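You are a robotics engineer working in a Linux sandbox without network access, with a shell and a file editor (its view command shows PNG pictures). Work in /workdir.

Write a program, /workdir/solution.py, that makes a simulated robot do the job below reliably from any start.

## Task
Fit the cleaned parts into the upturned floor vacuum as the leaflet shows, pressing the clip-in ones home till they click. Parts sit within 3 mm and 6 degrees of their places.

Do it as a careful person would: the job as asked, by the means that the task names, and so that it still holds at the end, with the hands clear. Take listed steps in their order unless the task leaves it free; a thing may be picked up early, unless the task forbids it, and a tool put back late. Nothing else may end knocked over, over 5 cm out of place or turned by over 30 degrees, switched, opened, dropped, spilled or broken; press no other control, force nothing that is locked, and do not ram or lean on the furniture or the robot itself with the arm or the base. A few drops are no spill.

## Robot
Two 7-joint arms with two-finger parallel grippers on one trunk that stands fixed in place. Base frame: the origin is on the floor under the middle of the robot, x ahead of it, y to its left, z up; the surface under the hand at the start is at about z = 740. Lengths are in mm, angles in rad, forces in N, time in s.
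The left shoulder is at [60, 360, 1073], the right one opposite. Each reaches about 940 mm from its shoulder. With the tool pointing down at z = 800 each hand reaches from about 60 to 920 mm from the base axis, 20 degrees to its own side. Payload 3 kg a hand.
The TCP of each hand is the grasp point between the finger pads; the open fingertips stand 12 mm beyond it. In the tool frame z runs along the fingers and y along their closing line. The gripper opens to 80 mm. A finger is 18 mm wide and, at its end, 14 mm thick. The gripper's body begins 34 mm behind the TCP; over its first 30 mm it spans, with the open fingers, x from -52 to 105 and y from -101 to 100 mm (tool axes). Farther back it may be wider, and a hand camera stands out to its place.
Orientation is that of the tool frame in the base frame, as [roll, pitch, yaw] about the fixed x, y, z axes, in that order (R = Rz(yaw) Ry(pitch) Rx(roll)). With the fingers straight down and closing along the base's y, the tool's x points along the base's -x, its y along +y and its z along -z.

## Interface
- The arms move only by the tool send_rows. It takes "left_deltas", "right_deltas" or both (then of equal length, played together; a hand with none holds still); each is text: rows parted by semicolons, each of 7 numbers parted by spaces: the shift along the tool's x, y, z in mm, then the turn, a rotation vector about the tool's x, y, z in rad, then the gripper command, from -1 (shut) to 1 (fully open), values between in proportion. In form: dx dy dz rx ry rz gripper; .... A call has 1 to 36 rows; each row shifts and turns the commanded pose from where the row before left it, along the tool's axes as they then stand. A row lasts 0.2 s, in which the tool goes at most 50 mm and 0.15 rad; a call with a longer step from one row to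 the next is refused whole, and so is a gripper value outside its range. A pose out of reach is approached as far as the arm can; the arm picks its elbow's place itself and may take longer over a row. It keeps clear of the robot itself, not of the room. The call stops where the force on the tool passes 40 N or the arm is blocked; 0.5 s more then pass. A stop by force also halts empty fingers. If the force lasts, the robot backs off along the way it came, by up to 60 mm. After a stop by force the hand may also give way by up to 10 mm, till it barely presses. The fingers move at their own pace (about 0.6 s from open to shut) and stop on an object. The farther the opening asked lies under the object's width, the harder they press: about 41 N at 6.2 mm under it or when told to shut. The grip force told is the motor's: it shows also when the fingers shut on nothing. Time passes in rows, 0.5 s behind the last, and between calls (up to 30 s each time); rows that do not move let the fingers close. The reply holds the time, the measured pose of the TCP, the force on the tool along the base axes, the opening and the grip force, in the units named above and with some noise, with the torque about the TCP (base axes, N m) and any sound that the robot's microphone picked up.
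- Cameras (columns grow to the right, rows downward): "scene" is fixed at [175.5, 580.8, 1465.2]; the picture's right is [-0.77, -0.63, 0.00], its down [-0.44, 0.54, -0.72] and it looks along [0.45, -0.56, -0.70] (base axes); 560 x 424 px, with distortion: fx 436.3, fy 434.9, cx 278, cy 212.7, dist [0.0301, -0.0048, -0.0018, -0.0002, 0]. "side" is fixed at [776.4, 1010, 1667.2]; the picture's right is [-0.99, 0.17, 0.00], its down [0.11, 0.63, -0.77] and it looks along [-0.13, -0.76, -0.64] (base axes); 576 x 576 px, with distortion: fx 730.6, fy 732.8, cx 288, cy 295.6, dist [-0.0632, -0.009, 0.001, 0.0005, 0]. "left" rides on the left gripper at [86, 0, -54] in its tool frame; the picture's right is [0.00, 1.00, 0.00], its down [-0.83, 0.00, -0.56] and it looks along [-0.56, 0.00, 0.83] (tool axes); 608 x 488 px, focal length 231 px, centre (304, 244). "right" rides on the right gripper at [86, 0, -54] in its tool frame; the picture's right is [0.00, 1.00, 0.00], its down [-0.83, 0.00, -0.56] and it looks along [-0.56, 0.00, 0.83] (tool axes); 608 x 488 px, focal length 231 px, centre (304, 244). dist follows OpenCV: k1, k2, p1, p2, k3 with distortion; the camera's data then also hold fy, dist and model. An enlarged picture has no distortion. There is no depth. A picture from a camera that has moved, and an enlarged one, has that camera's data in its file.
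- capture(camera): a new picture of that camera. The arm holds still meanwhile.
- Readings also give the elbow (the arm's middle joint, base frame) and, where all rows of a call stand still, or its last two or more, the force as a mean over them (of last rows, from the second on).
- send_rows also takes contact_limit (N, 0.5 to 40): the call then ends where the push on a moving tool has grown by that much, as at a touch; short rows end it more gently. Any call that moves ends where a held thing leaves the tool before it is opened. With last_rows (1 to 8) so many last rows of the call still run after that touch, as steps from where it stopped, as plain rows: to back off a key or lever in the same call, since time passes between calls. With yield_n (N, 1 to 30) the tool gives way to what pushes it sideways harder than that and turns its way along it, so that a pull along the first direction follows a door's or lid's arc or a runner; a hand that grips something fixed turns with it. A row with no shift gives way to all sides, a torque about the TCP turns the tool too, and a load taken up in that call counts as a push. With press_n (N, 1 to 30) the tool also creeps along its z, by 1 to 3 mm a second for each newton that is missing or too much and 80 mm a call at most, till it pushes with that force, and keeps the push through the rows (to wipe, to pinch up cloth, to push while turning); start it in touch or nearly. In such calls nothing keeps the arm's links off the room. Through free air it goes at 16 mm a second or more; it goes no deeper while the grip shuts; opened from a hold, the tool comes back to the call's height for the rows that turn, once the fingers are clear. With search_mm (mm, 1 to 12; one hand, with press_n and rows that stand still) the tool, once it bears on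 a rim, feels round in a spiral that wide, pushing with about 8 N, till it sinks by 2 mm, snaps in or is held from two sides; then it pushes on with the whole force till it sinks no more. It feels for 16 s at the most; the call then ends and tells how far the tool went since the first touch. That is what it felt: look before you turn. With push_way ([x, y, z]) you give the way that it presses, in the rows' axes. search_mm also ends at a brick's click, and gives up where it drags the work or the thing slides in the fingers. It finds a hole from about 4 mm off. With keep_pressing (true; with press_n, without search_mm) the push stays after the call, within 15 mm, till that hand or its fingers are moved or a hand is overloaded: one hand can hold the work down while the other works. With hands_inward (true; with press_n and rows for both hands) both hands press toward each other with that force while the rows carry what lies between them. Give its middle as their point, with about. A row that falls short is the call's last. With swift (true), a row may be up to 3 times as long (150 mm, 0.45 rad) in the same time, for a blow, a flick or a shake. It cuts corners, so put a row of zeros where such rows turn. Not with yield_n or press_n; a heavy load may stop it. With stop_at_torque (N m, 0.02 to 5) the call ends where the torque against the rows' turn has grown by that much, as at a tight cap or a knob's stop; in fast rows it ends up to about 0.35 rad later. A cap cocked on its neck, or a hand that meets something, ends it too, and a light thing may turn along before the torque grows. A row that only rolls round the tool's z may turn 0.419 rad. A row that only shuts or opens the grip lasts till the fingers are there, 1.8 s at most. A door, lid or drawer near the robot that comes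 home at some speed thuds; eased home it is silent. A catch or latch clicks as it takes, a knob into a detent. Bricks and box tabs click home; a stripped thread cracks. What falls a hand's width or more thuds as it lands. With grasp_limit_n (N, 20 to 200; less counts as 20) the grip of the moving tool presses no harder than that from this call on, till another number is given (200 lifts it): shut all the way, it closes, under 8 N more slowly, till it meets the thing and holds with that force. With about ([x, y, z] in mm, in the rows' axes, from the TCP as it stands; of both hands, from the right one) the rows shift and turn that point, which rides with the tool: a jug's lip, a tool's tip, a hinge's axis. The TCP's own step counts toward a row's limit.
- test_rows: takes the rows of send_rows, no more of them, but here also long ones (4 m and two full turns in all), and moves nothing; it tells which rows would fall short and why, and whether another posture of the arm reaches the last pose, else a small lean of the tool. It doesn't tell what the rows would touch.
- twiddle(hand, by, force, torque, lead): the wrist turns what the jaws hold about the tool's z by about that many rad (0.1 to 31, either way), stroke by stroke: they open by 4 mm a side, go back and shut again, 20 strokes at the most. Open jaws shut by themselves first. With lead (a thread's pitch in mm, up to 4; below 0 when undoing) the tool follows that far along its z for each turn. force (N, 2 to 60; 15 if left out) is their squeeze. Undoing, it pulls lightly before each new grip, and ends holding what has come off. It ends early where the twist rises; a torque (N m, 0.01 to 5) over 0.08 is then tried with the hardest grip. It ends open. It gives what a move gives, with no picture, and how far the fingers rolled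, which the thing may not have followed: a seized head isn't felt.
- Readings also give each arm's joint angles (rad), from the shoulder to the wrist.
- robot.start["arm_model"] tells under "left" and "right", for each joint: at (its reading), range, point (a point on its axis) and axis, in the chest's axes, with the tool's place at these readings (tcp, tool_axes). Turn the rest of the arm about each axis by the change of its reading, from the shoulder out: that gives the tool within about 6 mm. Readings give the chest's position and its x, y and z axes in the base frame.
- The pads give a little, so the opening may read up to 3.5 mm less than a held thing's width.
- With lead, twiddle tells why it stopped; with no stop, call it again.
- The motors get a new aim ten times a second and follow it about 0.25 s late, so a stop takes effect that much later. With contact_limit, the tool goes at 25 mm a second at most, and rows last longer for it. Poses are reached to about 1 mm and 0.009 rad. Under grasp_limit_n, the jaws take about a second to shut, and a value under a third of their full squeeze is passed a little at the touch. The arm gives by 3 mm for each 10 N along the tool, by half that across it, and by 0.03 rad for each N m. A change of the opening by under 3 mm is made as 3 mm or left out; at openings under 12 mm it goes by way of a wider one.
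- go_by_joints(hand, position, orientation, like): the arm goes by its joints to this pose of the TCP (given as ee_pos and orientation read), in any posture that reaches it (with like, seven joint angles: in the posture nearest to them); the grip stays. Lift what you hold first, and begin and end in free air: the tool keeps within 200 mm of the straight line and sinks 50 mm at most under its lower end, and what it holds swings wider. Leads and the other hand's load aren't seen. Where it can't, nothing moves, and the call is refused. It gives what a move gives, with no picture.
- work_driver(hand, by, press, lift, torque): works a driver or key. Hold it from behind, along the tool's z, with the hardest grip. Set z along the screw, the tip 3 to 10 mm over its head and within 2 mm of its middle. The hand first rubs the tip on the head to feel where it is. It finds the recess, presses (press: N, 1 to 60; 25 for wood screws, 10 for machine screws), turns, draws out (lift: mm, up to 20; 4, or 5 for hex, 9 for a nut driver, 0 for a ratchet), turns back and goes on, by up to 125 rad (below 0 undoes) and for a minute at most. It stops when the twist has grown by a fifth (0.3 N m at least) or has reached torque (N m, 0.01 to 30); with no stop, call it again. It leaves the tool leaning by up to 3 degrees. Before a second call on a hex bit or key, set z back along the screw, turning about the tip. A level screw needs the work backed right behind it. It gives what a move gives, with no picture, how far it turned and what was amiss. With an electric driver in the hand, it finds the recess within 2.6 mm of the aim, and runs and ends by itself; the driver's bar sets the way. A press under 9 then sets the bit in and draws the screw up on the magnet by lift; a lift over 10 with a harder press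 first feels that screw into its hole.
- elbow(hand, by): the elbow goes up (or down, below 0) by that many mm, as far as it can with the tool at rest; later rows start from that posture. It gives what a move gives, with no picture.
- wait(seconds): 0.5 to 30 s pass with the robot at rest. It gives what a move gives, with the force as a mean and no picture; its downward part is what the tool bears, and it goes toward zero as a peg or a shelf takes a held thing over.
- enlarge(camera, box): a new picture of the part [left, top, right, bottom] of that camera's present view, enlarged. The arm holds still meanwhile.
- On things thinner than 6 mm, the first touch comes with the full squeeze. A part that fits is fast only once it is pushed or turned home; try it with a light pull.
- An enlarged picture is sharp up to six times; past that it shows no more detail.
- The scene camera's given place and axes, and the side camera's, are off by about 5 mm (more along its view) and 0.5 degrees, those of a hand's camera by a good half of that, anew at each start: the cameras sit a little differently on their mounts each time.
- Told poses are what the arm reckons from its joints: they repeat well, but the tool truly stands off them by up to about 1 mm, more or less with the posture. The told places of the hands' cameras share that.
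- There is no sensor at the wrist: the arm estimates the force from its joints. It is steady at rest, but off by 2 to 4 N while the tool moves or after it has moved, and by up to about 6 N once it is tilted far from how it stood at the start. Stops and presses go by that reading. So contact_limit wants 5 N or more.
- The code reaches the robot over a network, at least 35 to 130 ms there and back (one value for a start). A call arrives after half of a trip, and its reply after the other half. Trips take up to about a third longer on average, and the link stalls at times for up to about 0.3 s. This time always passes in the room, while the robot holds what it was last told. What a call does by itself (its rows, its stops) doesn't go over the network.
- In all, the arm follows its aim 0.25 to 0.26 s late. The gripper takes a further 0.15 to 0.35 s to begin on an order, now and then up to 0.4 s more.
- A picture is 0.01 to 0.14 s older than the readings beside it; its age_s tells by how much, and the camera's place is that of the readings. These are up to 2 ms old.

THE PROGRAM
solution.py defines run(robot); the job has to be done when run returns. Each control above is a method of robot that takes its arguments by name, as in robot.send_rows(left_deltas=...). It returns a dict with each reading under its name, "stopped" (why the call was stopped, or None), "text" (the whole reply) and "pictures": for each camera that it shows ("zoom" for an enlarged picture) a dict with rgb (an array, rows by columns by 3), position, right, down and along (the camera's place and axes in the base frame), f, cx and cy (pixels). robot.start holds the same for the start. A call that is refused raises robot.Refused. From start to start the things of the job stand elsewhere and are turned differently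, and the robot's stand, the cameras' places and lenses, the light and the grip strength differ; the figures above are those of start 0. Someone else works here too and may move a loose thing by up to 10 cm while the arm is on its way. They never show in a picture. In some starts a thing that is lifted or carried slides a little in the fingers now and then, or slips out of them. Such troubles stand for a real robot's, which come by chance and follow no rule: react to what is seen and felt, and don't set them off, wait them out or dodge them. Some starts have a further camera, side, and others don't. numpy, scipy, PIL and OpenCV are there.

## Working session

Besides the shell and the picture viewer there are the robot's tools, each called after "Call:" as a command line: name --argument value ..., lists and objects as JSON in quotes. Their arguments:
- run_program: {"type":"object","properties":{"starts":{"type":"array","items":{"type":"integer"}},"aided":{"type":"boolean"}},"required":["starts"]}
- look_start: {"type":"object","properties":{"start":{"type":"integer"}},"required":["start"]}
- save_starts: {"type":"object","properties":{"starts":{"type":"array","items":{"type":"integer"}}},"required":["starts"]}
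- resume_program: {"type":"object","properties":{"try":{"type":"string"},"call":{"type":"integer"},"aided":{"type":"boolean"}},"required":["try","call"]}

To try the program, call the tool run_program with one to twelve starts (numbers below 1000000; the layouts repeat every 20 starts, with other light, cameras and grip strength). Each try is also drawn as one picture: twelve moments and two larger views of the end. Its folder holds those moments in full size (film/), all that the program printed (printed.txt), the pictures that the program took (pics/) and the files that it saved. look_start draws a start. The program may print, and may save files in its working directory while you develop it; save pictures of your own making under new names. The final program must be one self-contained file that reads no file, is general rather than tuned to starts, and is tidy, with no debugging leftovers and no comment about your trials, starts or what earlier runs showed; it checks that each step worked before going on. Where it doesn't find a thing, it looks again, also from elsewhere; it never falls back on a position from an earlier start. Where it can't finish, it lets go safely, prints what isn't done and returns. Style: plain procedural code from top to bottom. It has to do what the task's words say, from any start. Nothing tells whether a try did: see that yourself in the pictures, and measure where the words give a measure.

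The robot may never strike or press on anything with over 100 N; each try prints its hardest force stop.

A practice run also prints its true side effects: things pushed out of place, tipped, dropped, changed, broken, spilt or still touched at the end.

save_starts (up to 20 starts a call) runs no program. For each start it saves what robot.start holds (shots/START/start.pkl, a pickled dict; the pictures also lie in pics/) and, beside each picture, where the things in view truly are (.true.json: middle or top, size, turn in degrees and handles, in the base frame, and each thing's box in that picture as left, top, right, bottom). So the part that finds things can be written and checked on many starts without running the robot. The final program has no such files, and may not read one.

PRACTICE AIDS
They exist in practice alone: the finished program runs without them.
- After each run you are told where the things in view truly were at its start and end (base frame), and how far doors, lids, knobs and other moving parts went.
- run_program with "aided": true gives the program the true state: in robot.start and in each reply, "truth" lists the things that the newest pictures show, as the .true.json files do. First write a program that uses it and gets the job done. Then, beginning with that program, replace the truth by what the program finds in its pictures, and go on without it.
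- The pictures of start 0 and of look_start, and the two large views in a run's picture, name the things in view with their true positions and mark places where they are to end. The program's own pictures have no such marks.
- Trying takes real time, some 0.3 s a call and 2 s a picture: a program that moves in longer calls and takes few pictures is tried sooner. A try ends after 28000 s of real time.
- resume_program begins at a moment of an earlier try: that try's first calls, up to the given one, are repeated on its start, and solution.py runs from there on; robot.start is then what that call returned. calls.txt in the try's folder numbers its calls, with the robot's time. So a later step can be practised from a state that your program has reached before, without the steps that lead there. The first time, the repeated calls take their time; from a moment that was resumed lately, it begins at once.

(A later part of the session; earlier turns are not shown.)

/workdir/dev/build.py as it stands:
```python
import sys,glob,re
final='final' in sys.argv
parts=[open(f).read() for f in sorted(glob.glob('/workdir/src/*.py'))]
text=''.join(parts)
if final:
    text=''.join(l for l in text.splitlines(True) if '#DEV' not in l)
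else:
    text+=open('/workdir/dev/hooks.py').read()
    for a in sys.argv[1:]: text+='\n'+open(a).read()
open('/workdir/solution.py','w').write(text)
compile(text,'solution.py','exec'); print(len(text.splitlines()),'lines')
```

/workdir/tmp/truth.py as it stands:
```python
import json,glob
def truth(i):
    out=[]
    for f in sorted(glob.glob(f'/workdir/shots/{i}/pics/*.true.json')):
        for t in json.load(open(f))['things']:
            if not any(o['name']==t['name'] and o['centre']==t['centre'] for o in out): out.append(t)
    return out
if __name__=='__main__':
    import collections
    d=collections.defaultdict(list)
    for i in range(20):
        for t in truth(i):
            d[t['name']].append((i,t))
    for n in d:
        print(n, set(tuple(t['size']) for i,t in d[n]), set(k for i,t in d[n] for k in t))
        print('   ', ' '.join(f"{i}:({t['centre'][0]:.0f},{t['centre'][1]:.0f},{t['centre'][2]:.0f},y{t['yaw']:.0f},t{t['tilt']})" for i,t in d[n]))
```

```bash
cd /workdir; sed -n 1,300p src/f_job.py
```

```text
# ---------------------------------------------------------------- getting about and looking round

STATIONS = ((330, 420), (320, 180), (500, 270), (630, 110), (650, 380), (480, 540))
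SIDE = {"left": 1, "right": -1}
TOUCH = 8


def way_to(hand, before, goal, maps, load=None):
    """The poses `before`, continued by the best route to the goal that the arm can follow; or None."""
    start = before[-1] if before else tool_of(hand)
    return next((before + way for way in routes(hand, start, goal, maps, load) if in_reach(hand, before + way)), None)


def travel(hand, goal, maps=None, load=None):
    """Takes the hand to a pose over the things on the table. Returns whether it got there."""
    way = way_to(hand, [], goal, maps or height_maps(), load)
    if not way:
        return False
    leaning = goal[2, 2] > -0.88 and angle_between(tool_of(hand), goal) > 25
    for leg in (way[:2], way[2:3], way[3:4], way[4:]) if leaning else (way,):
        if move(hand, *leg, step=45 if load is None else 25):
            return False
        usual = keep_elbow_up(hand)
    note("FLIPPED" * (not usual))  #DEV
    return (usual or goal[2, 2] < -0.95) and np.linalg.norm(tool_of(hand)[:3, 3] - goal[:3, 3]) < 25


def park(hand):
    goal = shift(*(S["shoulder"][hand] + [190, SIDE[hand] * 340, 60])) @ turn("z", SIDE[hand] * 30) @ DOWN
    if not travel(hand, goal):
        move(hand, raised(tool_of(hand), max(0, goal[2, 3] - tool_of(hand)[2, 3])))
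        note("BY JOINTS")  #DEV
        call("go_by_joints", hand=hand, position=list(goal[:3, 3]),
             orientation=list(Rotation.from_matrix(goal[:3, :3]).as_euler("xyz")), like=S["home"][hand])


def use(hand):
    if S["active"] != hand:
        park(S["active"])
    S["active"] = hand


def both_hands():
    return sorted(HANDS, key=lambda hand: hand != S["active"])


def viewpoint(hand, target, distance, yaw, slant):
    """The tool's pose at which its camera looks at a point from the given distance, slant degrees off the vertical."""
    camera = shift(*target) @ turn("z", yaw) @ turn("y", -slant) @ shift(z=distance) @ turn("x", 180) @ turn("z", -90)
    return camera @ inverse(CAMERA_ON_TOOL)


def go_above(hand, x, y):
    use(hand)
    return travel(hand, viewpoint(hand, (x, y, S["table"] + 400), 0, 0, 10 + (x - 300) / 18))


def calibrate(hand, views):
    """Finds how the camera truly sits on the hand, and how this arm reckons, from views of the chassis."""
    use(hand)
    chassis, centre = S["chassis"], S["chassis"][:3, 3]
    azimuth, far = heading(centre - S["shoulder"][hand]), len(views)
    for swing, slant, distance in ((0, 48, 300), (-60, 30, 200), (0, 16, 310), (60, 30, 200)):
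        if travel(hand, viewpoint(hand, centre, distance, azimuth + swing, slant)):
            views.append(look(hand, apply(chassis, lathe((CHASSIS_RADIUS + 8, 0)))))
    q, support, _ = fit_outline(views, chassis_outline, lambda q, view: (chassis @ nudge(q[:6]), view["told"] @ nudge(q[6:])),
                                [8, 8, 5, .2, .2, 4, 3, 3, 3, .4, .4, .4], (7, 5, 3, 2, 1.2, 1))
    note("calibrated", hand, len(views), q, support, six(chassis @ nudge(q[:6])))  #DEV
    if support > 0.55 and len(views) > far + 1:
        if not S["calibrated"]:
            S["chassis"] = chassis @ nudge(q[:6])
            S["table"] = S["chassis"][2, 3] - DECK_HEIGHT
        S["mount"][hand], S["offset"][hand] = nudge(q[6:]), S["chassis"] @ inverse(chassis @ nudge(q[:6]))
        S["calibrated"].add(hand)


def look_closer(thing):
    """Checks a doubtful sighting on an enlarged picture from above it."""
    x, y = thing["pose"][:2, 3]
    hand = "left" if y > 0 else "right"
    if go_above(hand, np.clip(x - 100, 320, 660), np.clip(y, -500, 500)):
        view = look(hand, np.vstack(pieces_at(thing["kind"], thing["pose"])))
        thing["pose"], thing["sure"] = refined([view], thing["kind"], thing["pose"], chassis_pieces())
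        note("closer", thing["kind"], thing["pose"][:3, 3], thing["sure"])  #DEV


def missing_kinds():
    kinds = [step[0] for step in STEPS]
    for thing in S["things"]:
        kinds.remove(thing["kind"])
    return kinds


def find_parts(views):
    """Adds to the known things the missing ones that the views show on the table."""
    region = cv2.dilate(S["mat"], disc(100)) & (1 - footprint(chassis_pieces(), 4))
    found = [thing for kind in sorted(set(missing_kinds()))
             for thing in sightings(views, kind, S["table"], region, chassis_pieces())]
    for thing in sorted(found, key=lambda thing: -thing["sure"]):
        own = footprint(pieces_at(thing["kind"], thing["pose"]))
        if thing["kind"] in missing_kinds() and np.sum(own & footprint(others())) < 0.2 * own.sum():
            if 0.03 < thing["sure"] < 0.25:
                look_closer(thing)
            if thing["sure"] > 0.18:
                S["things"].append(thing)


def best_sighting(views, kind, near):
    """The surest pose at which the views show a lost part near a point, however it may lie."""
    region = footprint([near + lathe((150, 0))]) & (1 - footprint(chassis_pieces(), 4))
    found = sightings(views, kind, S["table"], region, chassis_pieces()) if region.any() else []
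    ground = known_heights() + 200 * np.float32((S["clutter"] > 90) | (PLAN[..., 0] < S["front"]))
    found += tumbled_sightings(views, kind, tumbled_guesses(views, kind, near, ground) + free_seats(kind)[:4])
    twins = [middle_of(kind, pose_of(thing)) for thing in S["things"] if thing["kind"] == kind]
    found = [thing for thing in found if all(np.linalg.norm(middle_of(kind, thing["pose"]) - twin) > 15 for twin in twins)]
    S["found"] = found = sorted(found, key=lambda t: -t["sure"])  #DEV
    note("again", kind, len(views), [(round(float(t["sure"]), 2), "astray" in t) for t in found[:3]], describe(found[0]) if found else "")  #DEV
    return max(found, key=lambda thing: thing["sure"], default={"sure": 0})


def find_again(kind):
    """Looks from several sides for a part near where it was last known. Returns whether it is found."""
    target, maps, views = np.r_[S["last"][kind][:2], S["table"] + 40], height_maps(), []
    for hand in sorted(HANDS, key=lambda hand: np.linalg.norm(S["shoulder"][hand] - target) + 80 * (hand != S["active"])):
        azimuth = heading(target - S["shoulder"][hand])
        for swing, slant in ((0, 4), (-75, 30), (0, 38), (75, 30), (-40, 22), (40, 22)):
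            if len(views) < 4:
                use(hand)
                if travel(hand, lifted_clear(hand, viewpoint(hand, target, 280, azimuth + swing, slant), maps), maps):
                    views.append(look(hand, target + lathe((150, 0))))
    note("near", kind, target)  #DEV
    best = best_sighting(views, kind, target) if len(views) > 1 else {"sure": 0}
    if best["sure"] > 0.2:
        S["things"].append(best)
    return best["sure"] > 0.2


def lose(thing, point):
    """Forgets the pose of a part that isn't as expected, and looks for it anew."""
    S["things"] = [other for other in S["things"] if other is not thing]
    S["last"][thing["kind"]] = point
    S["stale"] = S["stale"] or not find_again(thing["kind"])


def survey():
    """Looks over the whole table and finds the chassis, the loose parts and all that is in the way."""
    S["clutter"] = np.full(MAP_CELLS, 300, np.float32)
    S["things"] = [thing for thing in S["things"] if "seat" in thing]
    aside = np.array([0, -35, 35])[[S["surveys"] % 3, -S["surveys"] % 3]]
    S["surveys"] += 1
    views = [look(hand) for hand in both_hands() for x, y in STATIONS + aside if go_above(hand, x, SIDE[hand] * y)]
    S["mat"] = find_mat(views)
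    chassis = find_chassis(views)
    if chassis is None:
        return
    S["chassis"] = chassis
    for hand in both_hands():
        if hand not in S["calibrated"]:
            calibrate(hand, [view for view in views if view["hand"] == hand])
    if len(S["calibrated"]) == len(HANDS):
        find_parts(views)
        S["clutter"], S["stale"] = map_clutter(views), False
        if any([find_again(kind) for kind in missing_kinds() if kind in S["last"]]):
            S["clutter"] = map_clutter(views)
    note("survey", six(S["chassis"]), " ".join(f"{t['kind']}:{t['sure']:.2f}@{t['pose'][0, 3]:.0f},{t['pose'][1, 3]:.0f}" for t in S["things"] if "seat" not in t), "MISSING" * bool(missing_kinds()), missing_kinds())  #DEV


# ---------------------------------------------------------------- handling a part

def look_at(hand, kind, pose):
    return look(hand, np.vstack(pieces_at(kind, pose)))


def holding(hand, grasp):
    return max(grasp["width"] - 5, 0.8) < gap_of(hand) < grasp["width"] + 4


def let_go(hand, grasp):
    set_opening(hand, opening_for(grasp, 3))
    move(hand, raised(tool_of(hand), 70))


def overlook(tool, kind, pose):
    """A pose with the tool's orientation from which its camera looks steeply down on a part."""
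    slant, length = np.clip(np.arcsin(tool[2, 0]), 0.28, 0.7), np.ptp(outline_points(kind), axis=0).max()
    eye = middle_of(kind, pose) - (110 + length / 2) * tool[:3, :3] @ [-np.sin(slant), 0, np.cos(slant)]
    return shift(*(eye - apply(tool, CAMERA_ON_TOOL[:3, 3]))) @ tool


def last_look(thing, hand, grasp, maps):
    """Makes a part's pose exact from close by. Returns whether it lies where the grasp was planned for."""
    kind, expected = thing["kind"], thing["pose"]
    tool = expected @ grasp["pose"]
    if not any(travel(hand, lifted_clear(hand, pose, maps), maps)
               for pose in (overlook(tool, kind, expected), raised(tool, 70))):
        return False
    pose, sure = refined([look_at(hand, kind, expected)], kind, expected, [] if "astray" in thing else chassis_pieces())
    note("last look", kind, pose[:3, 3] - expected[:3, 3], angle_between(expected, pose), sure)  #DEV
    if sure < (0.12 if S["failed"] or apart(kind, pose, expected) < 3.5 else 0.25):
        lose(thing, middle_of(kind, expected))
        return False
    thing["pose"] = pose
    return apart(kind, pose, expected) < 6


def pick(plan):
    """Takes hold of a part and lifts it, noting how it lies in the hand. Returns whether that has worked."""
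    thing, hand, grasp = plan["thing"], plan["hand"], plan["grasp"]
    set_opening(hand, opening_for(grasp, 5))
    if not last_look(thing, hand, grasp, height_maps()):
        return False
    kind, pose = thing["kind"], thing["pose"]
    tool = pose @ grasp["pose"]
    tool = raised(tool, shortfall(tool, grasp, height_maps(thing)) * ("astray" in thing))
    before = shift(*(20 * unit([0, 0, 1] - tool[2, 1] * tool[:3, 1]))) @ tool
    if not travel(hand, raised(before, 25)):
        return False
    if not move(hand, before, contact_limit=TOUCH):
        lower(hand, tool)
    if np.linalg.norm((tool_of(hand) - tool)[:3, 3]) < 3:
        set_opening(hand, 0)
        call("send_rows", **deltas(hand, [np.zeros(6)] * 2))
    if S["opening"][hand] == 0 and holding(hand, grasp):
        view = look_at(hand, kind, pose)
        off = inverse(tool) @ view["tool"]
        held = inverse(tool @ shift(off[0, 3], 0, off[2, 3])) @ pose
        ways = np.array([view["tool"][:3, :3].T @ unit(np.cross(view["tool"][:3, 1], [0, 0, 1])), [0, 1, 0]])
        q, support, _ = fit_outline([view], outline_of(kind), lambda q, view: (view["tool"] @ shift(*(q @ ways)) @ held, camera_of(view)),
                                    [1.5, 1], (4, 2.5, 1.5, 1))
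        note("gripped", kind, gap_of(hand), six(off), "pushed", q, support)  #DEV
        if support > 0.1:
            plan["held"] = shift(*(q * [abs(q[0]) > 1.2, 1] * (support > 0.25) @ ways)) @ held
            plan["traced"] = traced_outline(view, kind, view["tool"] @ plan["held"])
            if not move(hand, raised(tool, 25), contact_limit=12):
                return True
    note("pick failed", gap_of(hand))  #DEV
    let_go(hand, grasp)
    lose(thing, middle_of(kind, pose))
    return False


def check_hold(plan):
    """Compares the held part with its look when gripped, for it may have slid. Returns whether its pose is known."""
    hand, kind, (points, *rest) = plan["hand"], plan["thing"]["kind"], plan["traced"]
    view = look_at(hand, kind, tool_of(hand) @ plan["held"])
    spin = 2.5 if kind == "brush" else 0.25  # a round hub can roll between the pads

    def matched(slack, reaches, x=0, z=0, pitch=0):
        start = np.array([x, 0, z, 0, pitch, 0])
        q, support, _ = fit_outline([view], lambda *_: plan["traced"],
                                    lambda q, view: (view["tool"] @ nudge(start + q), camera_of(view)), slack + [spin], reaches)
        return start + q, support

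    still = matched([.25, .3, .25, .2, .3], (3, 2, 1.2) if kind == "brush" else (2, 1.2))
    slid = matched([4, .4, 4, .3, 5], (7, 5, 3, 2, 1.2))
    if max(still[1], slid[1]) < 0.4:
        starts = (0, 8, 0), (0, 3, 12), (0, 3, -12), (6, 3, 0), (-6, 3, 0)
        slid = max([slid] + [matched([4, .4, 4, .3, 5], (5, 3, 2, 1.2), *start) for start in starts], key=lambda fit: fit[1])
    q, support = slid if slid[1] > still[1] + 0.17 else still
    note("held", plan["thing"]["kind"], "still", still[0][[0, 1, 2, 5]], still[1], "slid", slid[0][[0, 1, 2, 4]], slid[1], "SLID" * (q is slid[0]), "gap", gap_of(hand))  #DEV
    if support > 0.25:
        plan["held"], plan["traced"] = nudge(q) @ plan["held"], (apply(nudge(q), points), *rest)
    return support > 0.25


def follow_chassis(hand, hiding):
    """Fits the chassis anew as this hand's camera sees it. Returns whether it is still in its place."""
    pose, support, _ = fit_pose([look(hand)], "chassis", S["chassis"], [3, 3, 1, .2, .2, 1], (4, 3, 2, 1.2, 1), hiding)
    note("chassis", six(inverse(S["chassis"]) @ pose), support)  #DEV
    if support > 0.45:
        S["chassis"] = pose
    return support > 0.45


def down_of(hand):
    return (-tool_of(hand)[2, :3]).tolist()


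def bear_down(hand, force, **search):
    """Presses straight down; with search_mm it feels its way off a rim and returns whether it has sunk in."""
    reply = call("send_rows", **deltas(hand, [np.zeros(6)] * 8), press_n=force, push_way=down_of(hand), **search)
    return "sank" in str(reply["stopped"])


def hover(hand, goal):
    """Brings the tool to a pose more exactly than one move does."""
    for _ in range(4):
        if move(hand, goal, contact_limit=TOUCH) or np.linalg.norm((tool_of(hand) - goal)[:2, 3]) < 0.35:
            return


def lower(hand, goal):
    """Goes down to a pose or till something is touched; the joints' friction alone may end the first try."""
    if "changed" in str(move(hand, goal, contact_limit=TOUCH)) and tool_of(hand)[2, 3] - goal[2, 3] > 6:
        move(hand, goal, contact_limit=TOUCH)


def lay_down(plan, goal):
```

```bash
cd /workdir; sed -n 300,600p src/f_job.py
```

```text
def lay_down(plan, goal):
    """Lays the held part on the table. Returns whether it lies there."""
    thing, hand, grasp = plan["thing"], plan["hand"], plan["grasp"]
    load = apply(plan["held"], outline_points(thing["kind"]))
    if not travel(hand, raised(goal @ inverse(plan["held"]), 86), height_maps(thing), load) or not holding(hand, grasp):
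        return False
    check_hold(plan)
    tool = goal @ inverse(plan["held"])
    lower(hand, raised(tool, -0.5))
    note("laid", thing["kind"], (tool_of(hand) - tool)[:3, 3])  #DEV
    if tool_of(hand)[2, 3] - tool[2, 3] > 10:
        S["stale"] = holding(hand, grasp)
        return False
    if goal is not thing["pose"]:
        thing.pop("astray", None)
    thing.update(pose=goal, shifted=thing.get("shifted", 0) + 1)
    return holding(hand, grasp)


def dip_roller(plan, tool, outward):
    """Leans a roller on its slot's outer wall and tips its far end down past the divider, so that it can't roll as it drops."""
    hand, along = plan["hand"], inverse(plan["held"])[0, 3]
    height = tool_of(hand)[2, 3] - tool[2, 3]
    tool = raised(shift(*(2.4 * outward)) @ tool, height)
    move(hand, tool, step=1.3)
    slope = min(max(height - 7, 0) / (73 + abs(along)), 2.8 / max(73 - abs(along), 1))
    tip = shift(along, 0, 14) @ turn("y", -np.sign(along) * np.degrees(slope)) @ shift(-along, 0, -14)
    note("outward", (tool_of(hand) - tool)[:3, 3], S["now"][hand + "_ft_force"], "dip", np.degrees(slope))  #DEV
    plain = tool_of(hand) @ plan["held"]
    move(hand, plain @ tip @ inverse(plan["held"]), contact_limit=2 * TOUCH)


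def insert(plan, goal):
    """Brings the held part down into a seat. Returns whether it is there."""
    thing, hand, grasp, kind = plan["thing"], plan["hand"], plan["grasp"], plan["thing"]["kind"]
    entry, seat = ENTRY[kind], inverse(S["chassis"]) @ goal
    outward = OUTWARD.get(kind, 0) * S["chassis"][:3, 1]
    for _ in range(4):
        load = apply(plan["held"], outline_points(kind))
        if not travel(hand, raised(goal @ inverse(plan["held"]), entry + 28), height_maps(thing), load):
            return False
        if not holding(hand, grasp) or not check_hold(plan):
            return False
        if not follow_chassis(hand, others(thing) + pieces_at(kind, tool_of(hand) @ plan["held"])):
            S["stale"] = True
            return False
        goal = S["chassis"] @ seat
        tool = shift(*(-0.6 * outward)) @ goal @ inverse(plan["held"])
        short = shortfall(tool, grasp, height_maps(thing))
        if short > MOST_FALL[kind] + 2:
            return False
        move(hand, raised(tool, entry + 14))
        hover(hand, raised(tool, entry + 3))
        move(hand, raised(tool, short - 0.5), contact_limit=TOUCH)
        enough = min(short + 3, max(entry - 2, 2.2, short + 1.5))
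        note("down", kind, "short", short, (tool_of(hand) - tool)[:3, 3], "enough", enough)  #DEV
        if holding(hand, grasp) and tool_of(hand)[2, 3] - tool[2, 3] > enough and not (S["snaps"] or kind in OUTWARD):
            enough += 2 * (bear_down(hand, 9, search_mm=4) and kind != "lid")
            note("felt", kind, (tool_of(hand) - tool)[:3, 3])  #DEV
        if not holding(hand, grasp):
            return False
        height = tool_of(hand)[2, 3] - tool[2, 3]
        if height <= max(enough, thing.get("wrong way", 0) - 1.2) or S["snaps"]:
            if kind in OUTWARD:
                dip_roller(plan, tool, outward)
            if kind == "brush":
                # It spins freely on its post till it has clicked, so it is pressed while the fingers still hold it.
                bear_down(hand, 30)
            thing.pop("astray", None)
            thing["seat"] = seat
            return True
        move(hand, raised(tool_of(hand), entry + 15), contact_limit=20)
        if kind == "lid":
            # The slot for the cup's divider is hidden under the lid, so the other way round is tried next.
            plan["held"], thing["pose"] = plan["held"] @ turn("z", 180), thing["pose"] @ turn("z", 180)
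            thing["wrong way"] = min(height, 6.5)
            if grasp_cost(hand, dict(grasp, pose=inverse(plan["held"])), goal, height_maps(thing), MOST_FALL[kind] + 2) > 50:
                return False
    return False


def transfer(plan):
    """Picks a part up and puts it where the plan says, or else back. Returns whether the plan was met."""
    thing, hand = plan["thing"], plan["hand"]
    if not pick(plan):
        return False
    S["snaps"] = 0
    done = (insert if plan["seated"] else lay_down)(plan, plan["goal"])
    placed = done or holding(hand, plan["grasp"]) and lay_down(plan, thing["pose"])
    if not placed and holding(hand, plan["grasp"]):
        lower(hand, raised(tool_of(hand), S["table"] - tool_of(hand)[2, 3]))
    where = middle_of(thing["kind"], tool_of(hand) @ plan["held"])
    let_go(hand, plan["grasp"])
    if not placed or "tip" in plan:
        note("LOST", thing["kind"], where)  #DEV
        lose(thing, where)
    return done


def drag(plan):
    """Draws a part over the table under the fingertips. Returns whether the hand went all the way."""
    thing, hand = plan["thing"], plan["hand"]
    way = shift(*(plan["goal"] - thing["pose"])[:3, 3])
    set_opening(hand, 0)
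    if not last_look(thing, hand, plan["grasp"], height_maps()):
        return False
    tool = thing["pose"] @ plan["grasp"]["pose"]
    if not travel(hand, raised(tool, 30)):
        return False
    move(hand, raised(tool, 1), contact_limit=TOUCH)
    bear_down(hand, 7)
    stopped = move(hand, way @ tool_of(hand), step=4, press_n=7, push_way=down_of(hand))
    note("dragged", way[:3, 3], tool_of(hand)[:3, 3] - tool[:3, 3], stopped)  #DEV
    move(hand, raised(tool_of(hand), 50))
    thing["pose"] = way @ thing["pose"]
    return not stopped


def press_at(hand, kind, tool):
    """Presses a part down with the fingertips, harder and harder till it clicks. Returns how far it stands proud."""
    def proud():
        note("pressed", kind, tool_of(hand)[:3, 3] - tool[:3, 3], S["now"][hand + "_ft_force"], S["snaps"])  #DEV
        return tool_of(hand)[2, 3] - tool[2, 3]

    move(hand, raised(tool, ENTRY[kind] + 5))
    move(hand, raised(tool, 4), contact_limit=TOUCH)
    bear_down(hand, 10)
    if proud() > 4.5 and kind not in CLIP_IN and kind not in OUTWARD:
        bear_down(hand, 15, search_mm=3)
    for stage in range(4):
        height = proud()
        if kind not in CLIP_IN or S["snaps"] or height > 4 and stage > 1:
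            return height
        move(hand, raised(tool, height + 4))
        move(hand, raised(tool, height - 1), contact_limit=TOUCH)
        if stage < 2:
            bear_down(hand, 30 if height < 4 else 15, **({"search_mm": 3} if stage or height > 4 else {}))
        else:
            note("pushed clip", kind)  #DEV
            move(hand, raised(tool_of(hand), -23 if stage == 2 else -19), step=8 if stage == 2 else 20)
    return proud()


def go_over(presses, pose, maps):
    """Takes a hand over a part for one of these presses. Returns the tool's pose for it, or None."""
    for hand in (*both_hands(), S["active"]):
        use(hand)
        set_opening(hand, presses[0]["width"])
        for press in sorted(presses, key=lambda press: grasp_cost(hand, press, pose, maps, 20)
                            + angle_between(pose @ press["pose"], tool_of(hand)) / 90):
            if travel(hand, raised(pose @ press["pose"], 45)):
                return pose @ press["pose"]
    return None


def press_home(thing):
    """Feels whether a part lies in its seat and presses a clip-in one till it clicks. Returns whether it is home."""
    kind, pose, maps = thing["kind"], pose_of(thing), height_maps(thing)
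    spots, heights = PRESSES[kind], {}
    for index in [*range(len(spots)), *range(len(spots) - 1)]:
        tool = go_over(spots[index], pose, maps) if heights.get(index, np.inf) >= 4.5 else None
        if tool is not None:
            heights[index] = press_at(S["active"], kind, tool)
            move(S["active"], raised(tool, 50))
    if heights and all(-3 < height < 4.5 for height in heights.values()) and (S["snaps"] or kind not in CLIP_IN):
        # A part that is home shows how far the fingertips truly reach.
        S["longer"][S["active"]] += 0.4 * np.clip(min(heights.values()) - 0.6, -1.5, 1.5)
        return True
    note("NOT HOME", kind)  #DEV
    lose(thing, middle_of(kind, pose))
    return False


# ---------------------------------------------------------------- the job

def free_seats(kind):
    """The poses in which a part of this kind may end."""
    seated = [thing for thing in S["things"] if "seat" in thing]
    frames = {"chassis": S["chassis"], **{thing["kind"]: pose_of(thing) for thing in seated}}
    seats = [frames[base] @ shift(*place) @ turn("z", 360 * k / turns)
             for name, base, place, turns in STEPS if name == kind and base in frames for k in range(turns)]
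    return [seat for seat in seats if all(np.linalg.norm((seat - pose_of(thing))[:3, 3]) > 5 for thing in seated)]


def workable(plans):
    """The easiest of the plans that the arm can follow from end to end, or None."""
    barred = []
    for plan in sorted(plans, key=lambda plan: plan["cost"]):
        hand, thing, grip = plan["hand"], plan["thing"], plan["grasp"]["pose"]
        tools = thing["pose"] @ grip, plan["goal"] @ grip
        if len(barred) > 11 or any(hand == other and alike(tool, pose, 40) for tool in tools for other, pose in barred):
            continue
        use(hand)
        way = way_to(hand, [], tools[0], height_maps())
        if way and way_to(hand, way, tools[1], height_maps(thing), apply(inverse(grip), outline_points(thing["kind"]))):
            return plan
        barred.append((hand, tools[1] if way else tools[0]))
        note("out of reach", hand, six(grip @ DOWN), bool(way))  #DEV
    return None


def make_room(thing, loose):
    """A move that takes away a neighbour that keeps the hand from a part."""
    near = [other for other in loose if other is not thing and np.linalg.norm((other["pose"] - thing["pose"])[:2, 3]) < 170]
    eases = {id(other): ease_of_taking(other, height_maps(other)) + 20 * other.get("shifted", 0) for other in near}
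    good_enough = min(ease_of_taking(thing, height_maps(thing, *near)) + 6, ease_of_taking(thing, height_maps(thing)) - 3)
    for other in sorted(near, key=lambda other: -eases[id(other)]):
        rest = [kept for kept in near if kept is not other]
        if ease_of_taking(thing, height_maps(thing, *rest)) <= good_enough:
            near = rest
    if not ease_of_taking(thing, height_maps(thing, *near)) <= good_enough < np.inf or any(eases[id(other)] > 39 for other in near):
        return None
    spots = free_spots(height_maps(), thing["pose"][:3, 3], 190)
    return workable([plan for other in near for plan in transfers(other, [], spots)])


def next_move(kind):
    """The next move toward a seat: straight there, to a stopover for a new grasp, or a step that makes room for the hand."""
    loose, seats = [thing for thing in S["things"] if "seat" not in thing], free_seats(kind)
    wanted = [thing for thing in loose if thing["kind"] == kind]
    wanted = [thing for thing in wanted if "astray" in thing] or wanted
    plan = workable([plan for thing in wanted for plan in transfers(thing, seats) if plan["cost"] < 16])
    plan = plan or workable([plan for thing in wanted
                             for plan in transfers(thing, seats, free_spots(height_maps(thing), thing["pose"][:3, 3]))])
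    for thing in wanted:
        plan = plan or (workable(tippings(thing)) if tilt_of(kind, thing["pose"]) > 40 else make_room(thing, loose))
    return plan or workable([plan for thing in wanted if kind != "caster" for plan in drags(thing)])


def lies_in_seat(kind):
    """A part that has ended in a free seat without being known to, now entered as seated; or None."""
    for thing in S["things"]:
        for seat in free_seats(kind) if thing["kind"] == kind and "seat" not in thing else []:
            if apart(kind, thing["pose"], seat) < 5:
                thing["seat"] = inverse(S["chassis"]) @ seat
                return thing
    return None


def fit(kind):
    """Brings one part home, looking round again whenever things aren't as expected. Returns whether it is home."""
    S["failed"], S["snaps"], pressed, idle = [], 0, 0, 0
    for _ in range(16):
        if S["stale"]:
            survey()
        thing = lies_in_seat(kind) if pressed < 2 else None
        plan = None if thing or S["stale"] else next_move(kind)
        if plan:
            note("=====", plan["thing"]["kind"], plan["hand"], six(plan["grasp"]["pose"] @ DOWN), plan["goal"][:3, 3], plan["seated"], plan["cost"], "DRAG" * ("drag" in plan), "TIP" * ("tip" in plan))  #DEV
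            pressed = 0
            if not (drag(plan) if "drag" in plan else transfer(plan)):
                S["failed"].append((plan["hand"], plan["grasp"]["pose"]))
            elif plan["seated"]:
                thing = plan["thing"]
        elif not thing:
            note("NO PLAN", kind)  #DEV
            S["stale"], idle = True, idle + 1
            if idle > 3:
                break
        if thing:
            pressed += 1
            if press_home(thing):
                return True
    return False


def set_up(robot):
    S.clear()
    S.update(robot=robot, now=robot.start, opening=dict.fromkeys(HANDS, 80.0), mount=dict.fromkeys(HANDS, np.eye(4)),
             offset=dict.fromkeys(HANDS, np.eye(4)), bias=dict.fromkeys(HANDS, np.zeros(3)), longer=dict.fromkeys(HANDS, 0.0),
             balance={}, lens={}, shoulder={}, home={}, calibrated=set(), things=[], failed=[], snaps=0, surveys=0, last={},
             stale=True, table=740.0, chassis=np.eye(4), clutter=np.full(MAP_CELLS, 300, np.float32), active="right")
    for hand in HANDS:
        joint = robot.start["arm_model"][hand]["point"][1]
        S["shoulder"][hand] = np.array(robot.start["chest position"]) + joint @ np.array(robot.start["chest axes"])
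        S["home"][hand] = list(robot.start[hand + "_joint angles"])
        view = make_view(robot.start["pictures"][hand], hand, gap_of(hand))
        S["lens"][hand] = {"f": view["f"], "centre": view["centre"], "size": np.array(view["rgb"].shape[1::-1])}
    use("left")


def run(robot):
    set_up(robot)
    done = 0
    while done < len(STEPS) and fit(STEPS[done][0]):
        done += 1
    park(S["active"])
    print("All parts are fitted." if done == len(STEPS) else "Not fitted: " + ", ".join(step[0] for step in STEPS[done:]))
```

```bash
cd /workdir; cat dev/bench.py; cat dev/bench2.py; cat dev/drop2.py; cat dev/dd.sh; ls tmp/bench | wc -l; ls tmp/bench | tr '\n' ' '
```

```text
# bench.py pattern...   runs best_sighting on saved cases
exec(open('/workdir/dev/rv.py').read())
import os,time,multiprocessing as mp
note=lambda *a:None
def case(f):
    C=pickle.load(open(f,'rb')); S.update(C['base']); C['views']=[getview(r) for r in C['rs']]; return C
def right(C,pose):
    u=C['truth']
    if not u: return False
    mid=apply(pose,MID[C['kind']]) if C['kind']!='brush' else middle_of('brush',pose)
    tilt=np.degrees(np.arccos(np.clip(pose[2,2],-1,1)))
    return np.linalg.norm(mid-u['centre'])<(13 if C['kind']=='brush' else 6) and (abs(tilt-u['tilt'])<12 or 'roller' in C['kind'])
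def one(f):
    C=case(f); t=time.time(); best_sighting(C['views'],C['kind'],C['near'])
    good=max([t['sure'] for t in S['found'] if right(C,t['pose'])],default=-1); bad=max([t['sure'] for t in S['found'] if not right(C,t['pose'])],default=0)
    return os.path.basename(f)[:-4],C['truth'] and C['truth']['tilt'],good,bad,time.time()-t
if __name__=='__main__' and 'CASEONLY' not in globals():
    F=sorted(sum((_g.glob(f'/workdir/tmp/bench/{p}*.pkl') for p in sys.argv[1:]),[])); ok=0; out=[]; last=None
    with mp.Pool(2) as P:
        for n,tilt,good,bad,t in P.imap(one,F):
            fine=(good>max(bad,0.2)) if tilt is not None else bad<0.2; ok+=fine
            a=n.split('_')
            if a[:2]!=last: last=a[:2]; print('\n'+'_'.join(last)+':',end=' ')
            print(f"{a[3]}_{a[4]}({tilt}) {good:.2f}/{bad:.2f}{'' if fine else ' X'};".replace('-1.00','-').replace('0.','.'),end=' ',flush=True)
    print('\nok',ok,'of',len(F),'last t',round(t))
CASEONLY=1
exec(open('/workdir/dev/bench.py').read())
def diag(f):
    C=case(f); k=C['kind']; ref=same_way_up(k,C['ref']); mid=middle_of(k,np.eye(4))
    t0=time.time(); G=tumbled_guesses(C['views'],k,C['near'],known_heights() + 200 * np.float32((S['clutter'] > 90) | (PLAN[..., 0] < S['front']))); score,turns,places=S.pop('search')
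    s=score(turns,places); sr=score(ref[None,:3,:3],middle_of(k,ref)[None])[0]
    def dist(R,t): return np.linalg.norm(t-middle_of(k,ref)),np.degrees(np.arccos(np.clip(R[:,2]@ref[:3,2],-1,1)))
    D=np.array([dist(R,t) for R,t in zip(turns,places)]); j=np.argmin(D[:,0]+D[:,1]/3); b=np.argmax(s)
    parts=round(time.time()-t0)
    return f"{os.path.basename(f)[5:-4].replace('_034','')} ref {sr:.3f} {parts} top {s[b]:.3f} {D[b].round()} nearest {s[j]:.3f} {D[j].round()} rank {int((s>s[j]).sum())}"
F=sorted(sum((_g.glob(f'/workdir/tmp/bench/{p}*.pkl') for p in sys.argv[1:]),[]))
with mp.Pool(2) as P:
    for r in P.imap(diag,F): print(r)
# dev only: lets parts go over the chassis, to practise the recovery; goes on with the next step after a failure
_travel=travel; _dropped={}; _rng=[None]; _step=[0]
def travel(hand, goal, maps=None, load=None):
    n=_step[0]
    if _rng[0] is None: _rng[0]=np.random.default_rng(int(abs(S['robot'].start['left_ee_pos'][1])*10)+DROP_SEED)
    if load is not None and _dropped.get(n,0)<DROPS.get(n,0) and np.linalg.norm((goal-S['chassis'])[:2,3])<150:
        way=way_to(hand,[],goal,maps,load)
        if way:
            rows=rows_along(hand,way,25); T=tool_of(hand); over=[]
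            for i,r in enumerate(rows):
                T=T@nudge(np.r_[r[:3],np.degrees(r[3:])])
                if np.linalg.norm((T-S['chassis'])[:2,3])<150: over.append(i)
            _dropped[n]=_dropped.get(n,0)+1
            i=max(1,int(_rng[0].choice(over+[len(rows)]))-2)
            def text(rows,grip): return ';'.join(' '.join(f'{v:.5f}' for v in (*r,grip)) for r in rows)
            g=min(1,(gap_of(hand)+14)/40-1)
            while i>30: call('send_rows',**{hand+'_deltas':text(rows[:20],-1)}); rows=rows[20:]; i-=20
            call('send_rows',**{hand+'_deltas':text(rows[:i],-1)+';'+text((rows+[np.zeros(6)]*4)[i:i+4],g)})
            call('wait',seconds=0.5); move(hand,raised(tool_of(hand),15)); set_opening(hand,0); call('wait',seconds=1)
            note('DROPPED',STEPS[n][0],'at',tool_of(hand)[:3,3])
            return False
    return _travel(hand,goal,maps,load)
_survey=survey
def survey():
    if S['surveys']>=_limit[0]: S['stale']=False; return
    _survey()
_limit=[1]
def _run(robot):
    set_up(robot); res=[]
    for k,step in enumerate(STEPS):
        _step[0]=k; _limit[0]=S['surveys']+1
        ok=fit(step[0]); res.append(ok); note('STEP',k,step[0],ok)
    park(S['active']); print('failed steps',[k for k,ok in enumerate(res) if not ok])
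DROP_SEED=0; DROPS={8:2,9:2,10:3,11:1,12:1}
# short story of the drops in a run
grep -E "DROPPED|\] again|STEP [0-9]+ .* False|=====|NOT HOME|pick failed|\] down|\] pressed" runs/$1/log.txt | awk '/DROPPED/{f=1} f' | sed -E 's/ t[0-9]+\]//; s/^\[//; s/True/T/g; s/False/F/g; s/, / /g; s/===== ([a-z]+) (l|r)[a-z]+ \[[^]]*\] \[[^]]*\]/= \1 \2/; s/ at \[[0-9.,-]+\]$//; s/ \[\(([0-9.]+ .)\).*\)\] at/ \1/; s/pressed [a-z]+ \[[^,]*,[^,]*,([^]]*)\].*/p\1/; s/down [a-z]+ short ([0-9.]+) \[[^,]*,[^,]*,([^]]*)\].*/d\2\/\1/' | awk '{ if ($2 ~ /^[pd][-0-9]/ || $2=="=") {n=$1; $1=""; printf " |%s", ($2=="="? n $0 : $0)} else printf "\n%s", $0}' | cut -c1-${2:-190}; echo
65
deck_brush_034_180_1407.pkl deck_brush_034_180_1477.pkl deck_brush_034_181_1186.pkl deck_brush_034_181_1523.pkl deck_brush_034_184_1192.pkl deck_brush_034_185_1507.pkl deck_brush_034_185_1587.pkl deck_brush_034_187_1191.pkl deck_brush_034_187_1227.pkl deck_brush_034_189_1312.pkl deck_caster_034_180_1322.pkl deck_caster_034_181_1024.pkl deck_caster_034_184_1025.pkl deck_caster_034_185_1383.pkl deck_caster_034_187_972.pkl deck_caster_034_189_1187.pkl deck_wheel_034_180_530.pkl deck_wheel_034_181_526.pkl deck_wheel_034_181_560.pkl deck_wheel_034_183_477.pkl deck_wheel_034_184_531.pkl deck_wheel_034_184_912.pkl deck_wheel_034_185_937.pkl deck_wheel_034_187_537.pkl deck_wheel_034_187_574.pkl deck_wheel_034_187_864.pkl none_caster_034_183_1075.pkl none_caster_034_185_1301.pkl none_caster_034_189_941.pkl none_wheel_034_185_656.pkl none_wheel_034_189_465.pkl table_brush_034_181_1385.pkl table_brush_034_183_1183.pkl table_brush_034_183_1223.pkl table_brush_034_183_1279.pkl table_brush_034_183_1353.pkl table_brush_034_184_1270.pkl table_brush_034_187_1124.pkl table_brush_034_187_1271.pkl table_brush_034_189_1385.pkl table_brush_034_189_1441.pkl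 table_caster_034_180_1237.pkl table_caster_034_189_1044.pkl table_caster_034_189_1097.pkl table_caster_034_189_1140.pkl table_cover_034_185_141.pkl table_rubberroller_034_185_215.pkl table_wheel_034_180_1034.pkl table_wheel_034_180_1075.pkl table_wheel_034_180_1114.pkl table_wheel_034_180_430.pkl table_wheel_034_180_466.pkl table_wheel_034_180_659.pkl table_wheel_034_180_692.pkl table_wheel_034_180_782.pkl table_wheel_034_180_847.pkl table_wheel_034_181_443.pkl table_wheel_034_184_441.pkl table_wheel_034_185_1154.pkl table_wheel_034_185_500.pkl table_wheel_034_185_590.pkl table_wheel_034_185_852.pkl table_wheel_034_189_589.pkl table_wheel_034_189_748.pkl table_wheel_034_189_831.pkl 
```

```bash
cd /workdir; python3 dev/build.py; cat dev/hooks.py; cat dev/mkbench.py
```

```text
1926 lines


# ---------------------------------------------------------------- DEV hooks
import pickle as _pickle, time as _time, re as _re, json as _json
_REC=[]; _N=[0]; _T0=_time.time()
_LOG=[]; _J=[]
def note(*a):
    if len(a)==1 and isinstance(a[0],str) and not a[0]: return
    line=' '.join(str(x) for x in [f"[{_N[0]} t{S['now']['time_s']:.0f}]", *[(str(np.round(x,1).tolist()).replace(' ','').replace('-0.0','0').replace('.0,',',') if isinstance(x,np.ndarray) else round(float(x),2) if isinstance(x,(float,np.floating)) else x) for x in a]])
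    _LOG.append(line)
    if 'robot' not in S or not hasattr(S['robot'],'send_rows'): print(line)
def six(T):
    return np.r_[T[:3,3], np.degrees(Rotation.from_matrix(T[:3,:3]).as_rotvec())]
_STD=('stopped','text','time_s','chest position','chest axes','pictures','truth')
def trace(control, arguments, reply):
    _N[0]+=1
    if control!='test_rows' and 'left_ee_pos' in reply: _J.append((_N[0],control,{k:v for k,v in reply.items() if _re.search('ee_pos|orientation|joint|elbow|gap|time_s',k)}))
    extra={k:v for k,v in reply.items() if k not in _STD and not _re.match(r'(left|right)_(ee_pos|orientation|ft_force|ft_torque|finger_gap|grasp_force|joint angles|elbow)$',k)}
    extra={k:v for k,v in extra.items() if not _re.search('mean force|joints allow|stopped in|stops so far',k)}
    if control in('capture','enlarge'): 
        if 'truth' in reply: S['truth']=reply['truth']
        return
    opts={k:v for k,v in arguments.items() if not k.endswith('_deltas')}
    hand=[h for h in HANDS if h+'_deltas' in arguments]
    if control=='test_rows':
        if 'fall short' in reply['text']: note('   test_rows:',reply['text'][:230].replace('\n',' | '))
        return
    if reply.get('stopped') or extra:
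        h=hand[0] if hand else S['active']
        note('   ',opts,(reply.get('stopped') or '').replace('the force on the tool changed by as much as was asked','TOUCH').split('; the commanded')[0],extra,'p',np.array(reply[h+'_ee_pos']),'F',np.array(reply[h+'_ft_force']),'gap',reply[h+'_finger_gap'])
def record(picture, hand, tool, gap):
    ok,buf=cv2.imencode('.png',picture['rgb'])
    _REC.append(dict({k:v for k,v in picture.items() if k!='rgb'},png=buf,hand=hand,tool=tool,gap=gap,call=_N[0],truth=S.get('truth'),
        state=_pickle.dumps({k:S.get(k) for k in ('mount','longer','bias','offset','balance','chassis','table','things','opening','active')})))
def dump():
    _pickle.dump(_REC,open('views.pkl','wb')); _pickle.dump(_J,open('joints.pkl','wb'))
    _pickle.dump({k:v for k,v in S.items() if k not in('robot','now','views','clear')},open('state.pkl','wb'))
    note('real seconds',_time.time()-_T0)
    open('log.txt','w').write('\n'.join(_LOG)+'\n')
    print('calls',_N[0],'t',round(S['now']['time_s']),'real',round(_time.time()-_T0),'MB',__import__('resource').getrusage(0).ru_maxrss//1024,'surveys',S['surveys'],{k:sum(k in l for l in _LOG) for k in ('=====','LOST','pick failed','felt','SLID','pushed clip','NO PLAN','NOT HOME','DRAG','TIP','again','MISSING','] out of reach','thud','leant','REFUSED','BY JOINTS','FLIPPED','passed its limit') if any(k in l for l in _LOG)})
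NAMES={'battery pack':'battery','battery cover':'cover','rubber roller':'rubber roller','bristle roller':'bristle roller','brush guard':'guard','dust cup':'cup','pleated filter':'filter','dust cup lid':'lid','wheel unit':'wheel','corner brush':'brush','ball caster':'caster','floor vacuum chassis':'chassis'}
MID={'battery':(0,0,10.3),'cover':(0,0,7),'rubber roller':(0,0,14),'bristle roller':(0,0,14),'guard':(0,0,6),'cup':(0,0,22),'filter':(0,0,17.5),'lid':(0,0,6.5),'wheel':(0,0,30),'brush':(8.5,0,8),'caster':(0,0,17.5),'chassis':(0,0,33-58)}
def tposes(T):
    return [(NAMES[t['name']],shift(*t['centre'])@turn('z',t['yaw'])@turn('y',t['tilt'])@shift(*(-np.array(MID[NAMES[t['name']]])))) for t in T if t['name'] in NAMES]
def describe(t):
    if 'pose' not in t: return ''
    k=t['kind']; p=t['pose']; m=middle_of(k,p); s=f"at {m.round().astype(int).tolist()} tilt {np.degrees(np.arccos(np.clip(p[2,2],-1,1))):.0f}"
    for u in S.get('truth') or []:
        if NAMES.get(u['name'])==k and (np.linalg.norm(m-u['centre'])<100 or k not in('wheel','brush')): s+=f" TRUE {[round(x) for x in u['centre']]} tilt {u['tilt']}"
    return s
def resume(robot, name, n):
    d='/workdir/runs/'+name
    R=_pickle.load(open(d+'/views.pkl','rb')); S.update(_pickle.load(open(d+'/state.pkl','rb')))
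    S.update(robot=robot, now=robot.start, stale=False, failed=[], snaps=0); S.setdefault('last',{}); S.setdefault('longer',dict.fromkeys(HANDS,0.)); S.setdefault('bias',dict.fromkeys(HANDS,np.zeros(3)))
    if 'lens' not in S:
        S['lens']={}
        for h in HANDS:
            r=next(r for r in R if r['hand']==h); v=make_view(dict(r,rgb=cv2.imdecode(r['png'],1)),h,r['tool'],80)
            S['lens'][h]={"f": v["f"], "centre": v["centre"], "size": np.array(v["rgb"].shape[1::-1]),"on_tool": inverse(r['tool']) @ v["told"]}
    r=min(R,key=lambda r:abs(r['call']-n)); S.update(_pickle.loads(r['state'])); S['active']=r['hand']; _N[0]=n
    S['opening']={h:(0. if S['now'][h+'_grasp_force']>10 else gap_of(h)) for h in HANDS}
def steps_from(k):
    while k<len(STEPS) and fit(STEPS[k][0]): k+=1
    park(S['active']); print('done',k)
_run=run
def run(robot):
    import builtins, traceback
    global _LOG
    try: _run(robot)
    except Exception: print(traceback.format_exc())
    finally: dump()
# collects the find_again events of aided runs into tmp/bench/*.pkl
exec(open('/workdir/dev/rv.py').read())
import re,os,ast
os.makedirs('/workdir/tmp/bench',exist_ok=True)
for d in sorted(sum((_g.glob('/workdir/runs/'+p) for p in sys.argv[1:]),[])):
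    name=os.path.basename(d); R=load(name); L=open(d+'/log.txt').read().splitlines(); seen=[]
    base={k:S[k] for k in ('mat','clutter','front','back','shoulder','lens')}
    near=None
    for l in L:
        m=re.match(r'\[(\d+) t\d+\] (near|LOST) ([a-z ]+) (\[.*\])',l)
        if m: near=np.array(ast.literal_eval(m[4]))
        m=re.match(r'\[(\d+) t\d+\] again ([a-z ]+) (\d) ',l)
        if not m: continue
        c,kind,n=int(m[1]),m[2],int(m[3]); rs=[r for r in R if r['call']<=c][-n:]
        st=pickle.loads(rs[-1]['state']); S.update(st)
        T={tuple(u['centre']):u for r in rs for u in (r['truth'] or []) if NAMES.get(u['name'])==kind}.values()
        tw=[middle_of(kind,pose_of(t)) for t in st['things'] if t['kind']==kind]
        T=[u for u in T if all(np.linalg.norm(np.array(u['centre'])-w)>16 for w in tw)]
        u=min(T,key=lambda u:np.linalg.norm(np.array(u['centre'][:2])-near[:2]),default=None)
        if u and np.linalg.norm(np.array(u['centre'][:2])-near[:2])>175: u=None
        key=(kind,tuple(np.round(u['centre'])) if u else None,len(st['things']))
        if key in seen: continue
        seen.append(key)
        tag='none' if not u else 'deck' if u['centre'][2]>780 else 'table'
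        pickle.dump(dict(kind=kind,rs=rs,near=near,truth=u,base=base),open(f"/workdir/tmp/bench/{tag}_{kind.replace(' ','')}_{name[:3]}_{name[9:]}_{c}.pkl",'wb'))
```

```bash
cd /workdir; time OMP_NUM_THREADS=1 timeout 570 python3 dev/bench.py deck none table
```

```text
deck_brush: 180_1407(0) .26/.09; 180_1477(0) .41/.25; 181_1186(142) .28/.12; 181_1523(142) -/.24 X; 184_1192(0) .36/.23; 185_1507(0) .31/.15; 185_1587(3) .17/.00 X; 187_1191(171) .25/.20; 187_1227(180) .26/.23; 189_1312(0) .31/.17; 
deck_caster: 180_1322(126) -/.06 X; 181_1024(61) .32/.34 X; 184_1025(90) .35/.20; 185_1383(73) -/.13 X; 187_972(90) .35/.32; 189_1187(61) .38/.20; 
deck_wheel: 180_530(36) .28/.06; 181_526(88) .39/.07; 181_560(90) .36/.12; 183_477(21) .29/.18; 184_531(0) .14/.08 X; 184_912(61) .16/.07 X; 185_937(44) .15/.05 X; 187_537(0) .23/.09; 187_574(54) .31/.06; 187_864(64) .21/.04; 
none_caster: 183_1075(None) -/.12; 185_1301(None) -/.12; 189_941(None) -/.14; 
none_wheel: 185_656(None) -/.40 X; 189_465(None) -/.11; 
table_brush: 181_1385(180) -/.42 X; 183_1183(67) .35/.13; 183_1223(180) .51/.46; 183_1279(0) .75/.00; 183_1353(0) .41/.25; 184_1270(0) .75/.38; 187_1124(180) .37/.42 X; 187_1271(0) .71/.38; 189_1385(180) .53/.49; 189_1441(0) .80/.41; 
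table_caster: 180_1237(90) .45/.38; 189_1044(90) .81/.16; 189_1097(90) .77/.17; 189_1140(90) .70/.25; 
table_cover: 185_141(0) .93/.18; 
table_rubberroller: 185_215(0) .66/.02; 
table_wheel: 180_1034(136) -/.10 X; 180_1075(0) .62/.19; 180_1114(90) .63/.20; 180_430(0) .63/.34; 180_466(0) .52/.29; 180_659(90) .82/.18; 180_692(90) .89/.17; 180_782(90) .69/.21; 180_847(90) .87/.81; 181_443(90) .78/.13; 184_441(90) .85/.12; 185_1154(90) .89/.24; 185_500(90) .86/.26; 185_590(90) .62/.21; 185_852(90) .73/.29; 189_589(90) .83/.09; 189_748(90) .75/.20; 189_831(90) .75/.13; 
ok 53 of 65 last t 7
real	4m11.339s
user	7m43.128s
sys	0m26.659s
```

```bash
cd /workdir; cat tmp/b2.py; cat dev/rv.py | head -50
```

```text
CASEONLY=1
exec(open('/workdir/dev/bench.py').read())
ims=[]
for n in sys.argv[1:]:
    C=case(_g.glob(f'/workdir/tmp/bench/*{n}.pkl')[0]); u=C['truth']; c=np.array(u['centre']) if u else C['near']
    a=[];b=[]
    for v in C['views']:
        p=project(v,c); h=int(pixels_per_mm(v,c)*(45 if C['kind']=='caster' else 75)) if u else 150
        cut=lambda im:cv2.resize(cv2.getRectSubPix(im,(2*h,2*h),(float(p[0]),float(p[1]))),(180,180),interpolation=cv2.INTER_LINEAR)
        a.append(cut(picture(v))); b.append(cut(np.dstack([v['colours']['black'],v['colours']['white'],v['colours']['white']])))
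    im=np.hstack(a+b); cv2.putText(im,n,(4,14),0,0.5,(0,255,255),1); ims.append(im)
sheet(ims,1)
# helpers to replay recorded views:  exec(open('/workdir/dev/rv.py').read())
import glob as _g, pickle, sys
for _f in sorted(_g.glob('/workdir/src/*.py')): exec(open(_f).read())
exec(open('/workdir/dev/hooks.py').read())
sys.path.insert(0,'/workdir/tmp')
from truth import truth
S['now']={'time_s':0}; S['longer']=dict.fromkeys(HANDS,0.); S['offset']=dict.fromkeys(HANDS,np.eye(4))
def load(run):
    d=_g.glob(f'/workdir/runs/{run}*')[0]
    try: S.update(pickle.load(open(d+'/state.pkl','rb')))
    except Exception: pass
    return pickle.load(open(d+'/views.pkl','rb'))
def getview(r):
    S.update(pickle.loads(r['state']))
    return make_view(dict(r,rgb=cv2.imdecode(r['png'],1)),r['hand'],r['gap'])
def at(R,n): return min(R,key=lambda r:abs(r['call']-n))
def picture(view,items=(),label='',gamma=0.7):
    im=np.ascontiguousarray((255*(view['rgb']/255)**gamma).astype(np.uint8)[...,::-1])
    for kind,pose,col in items:
        pts=(chassis_outline(view,pose) if kind=='chassis' else part_outline(view,kind,pose))[0]
        if len(pts):
            for u in project(view,apply(pose,pts)):
                if abs(u).max()<3000: cv2.circle(im,(int(u[0]*8),int(u[1]*8)),8,col,-1,cv2.LINE_AA,3)
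    cv2.putText(im,str(label),(4,18),0,0.6,(0,255,255),2)
    return im
def sheet(ims,cols,sc=1.0,out='/workdir/tmp/a.png'):
    ims=[cv2.resize(i,None,fx=sc,fy=sc,interpolation=cv2.INTER_AREA) for i in ims]
    while len(ims)%cols: ims.append(0*ims[0])
    cv2.imwrite(out,np.vstack([np.hstack(ims[i:i+cols]) for i in range(0,len(ims),cols)]))
def idx(R,n): return int(np.argmin([abs(r['call']-n) for r in R]))
```

```bash
cd /workdir; OMP_NUM_THREADS=1 python3 tmp/b2.py 180_1034 181_1385 187_1124 181_1523 184_912 185_656
```

```text
(no output)
```

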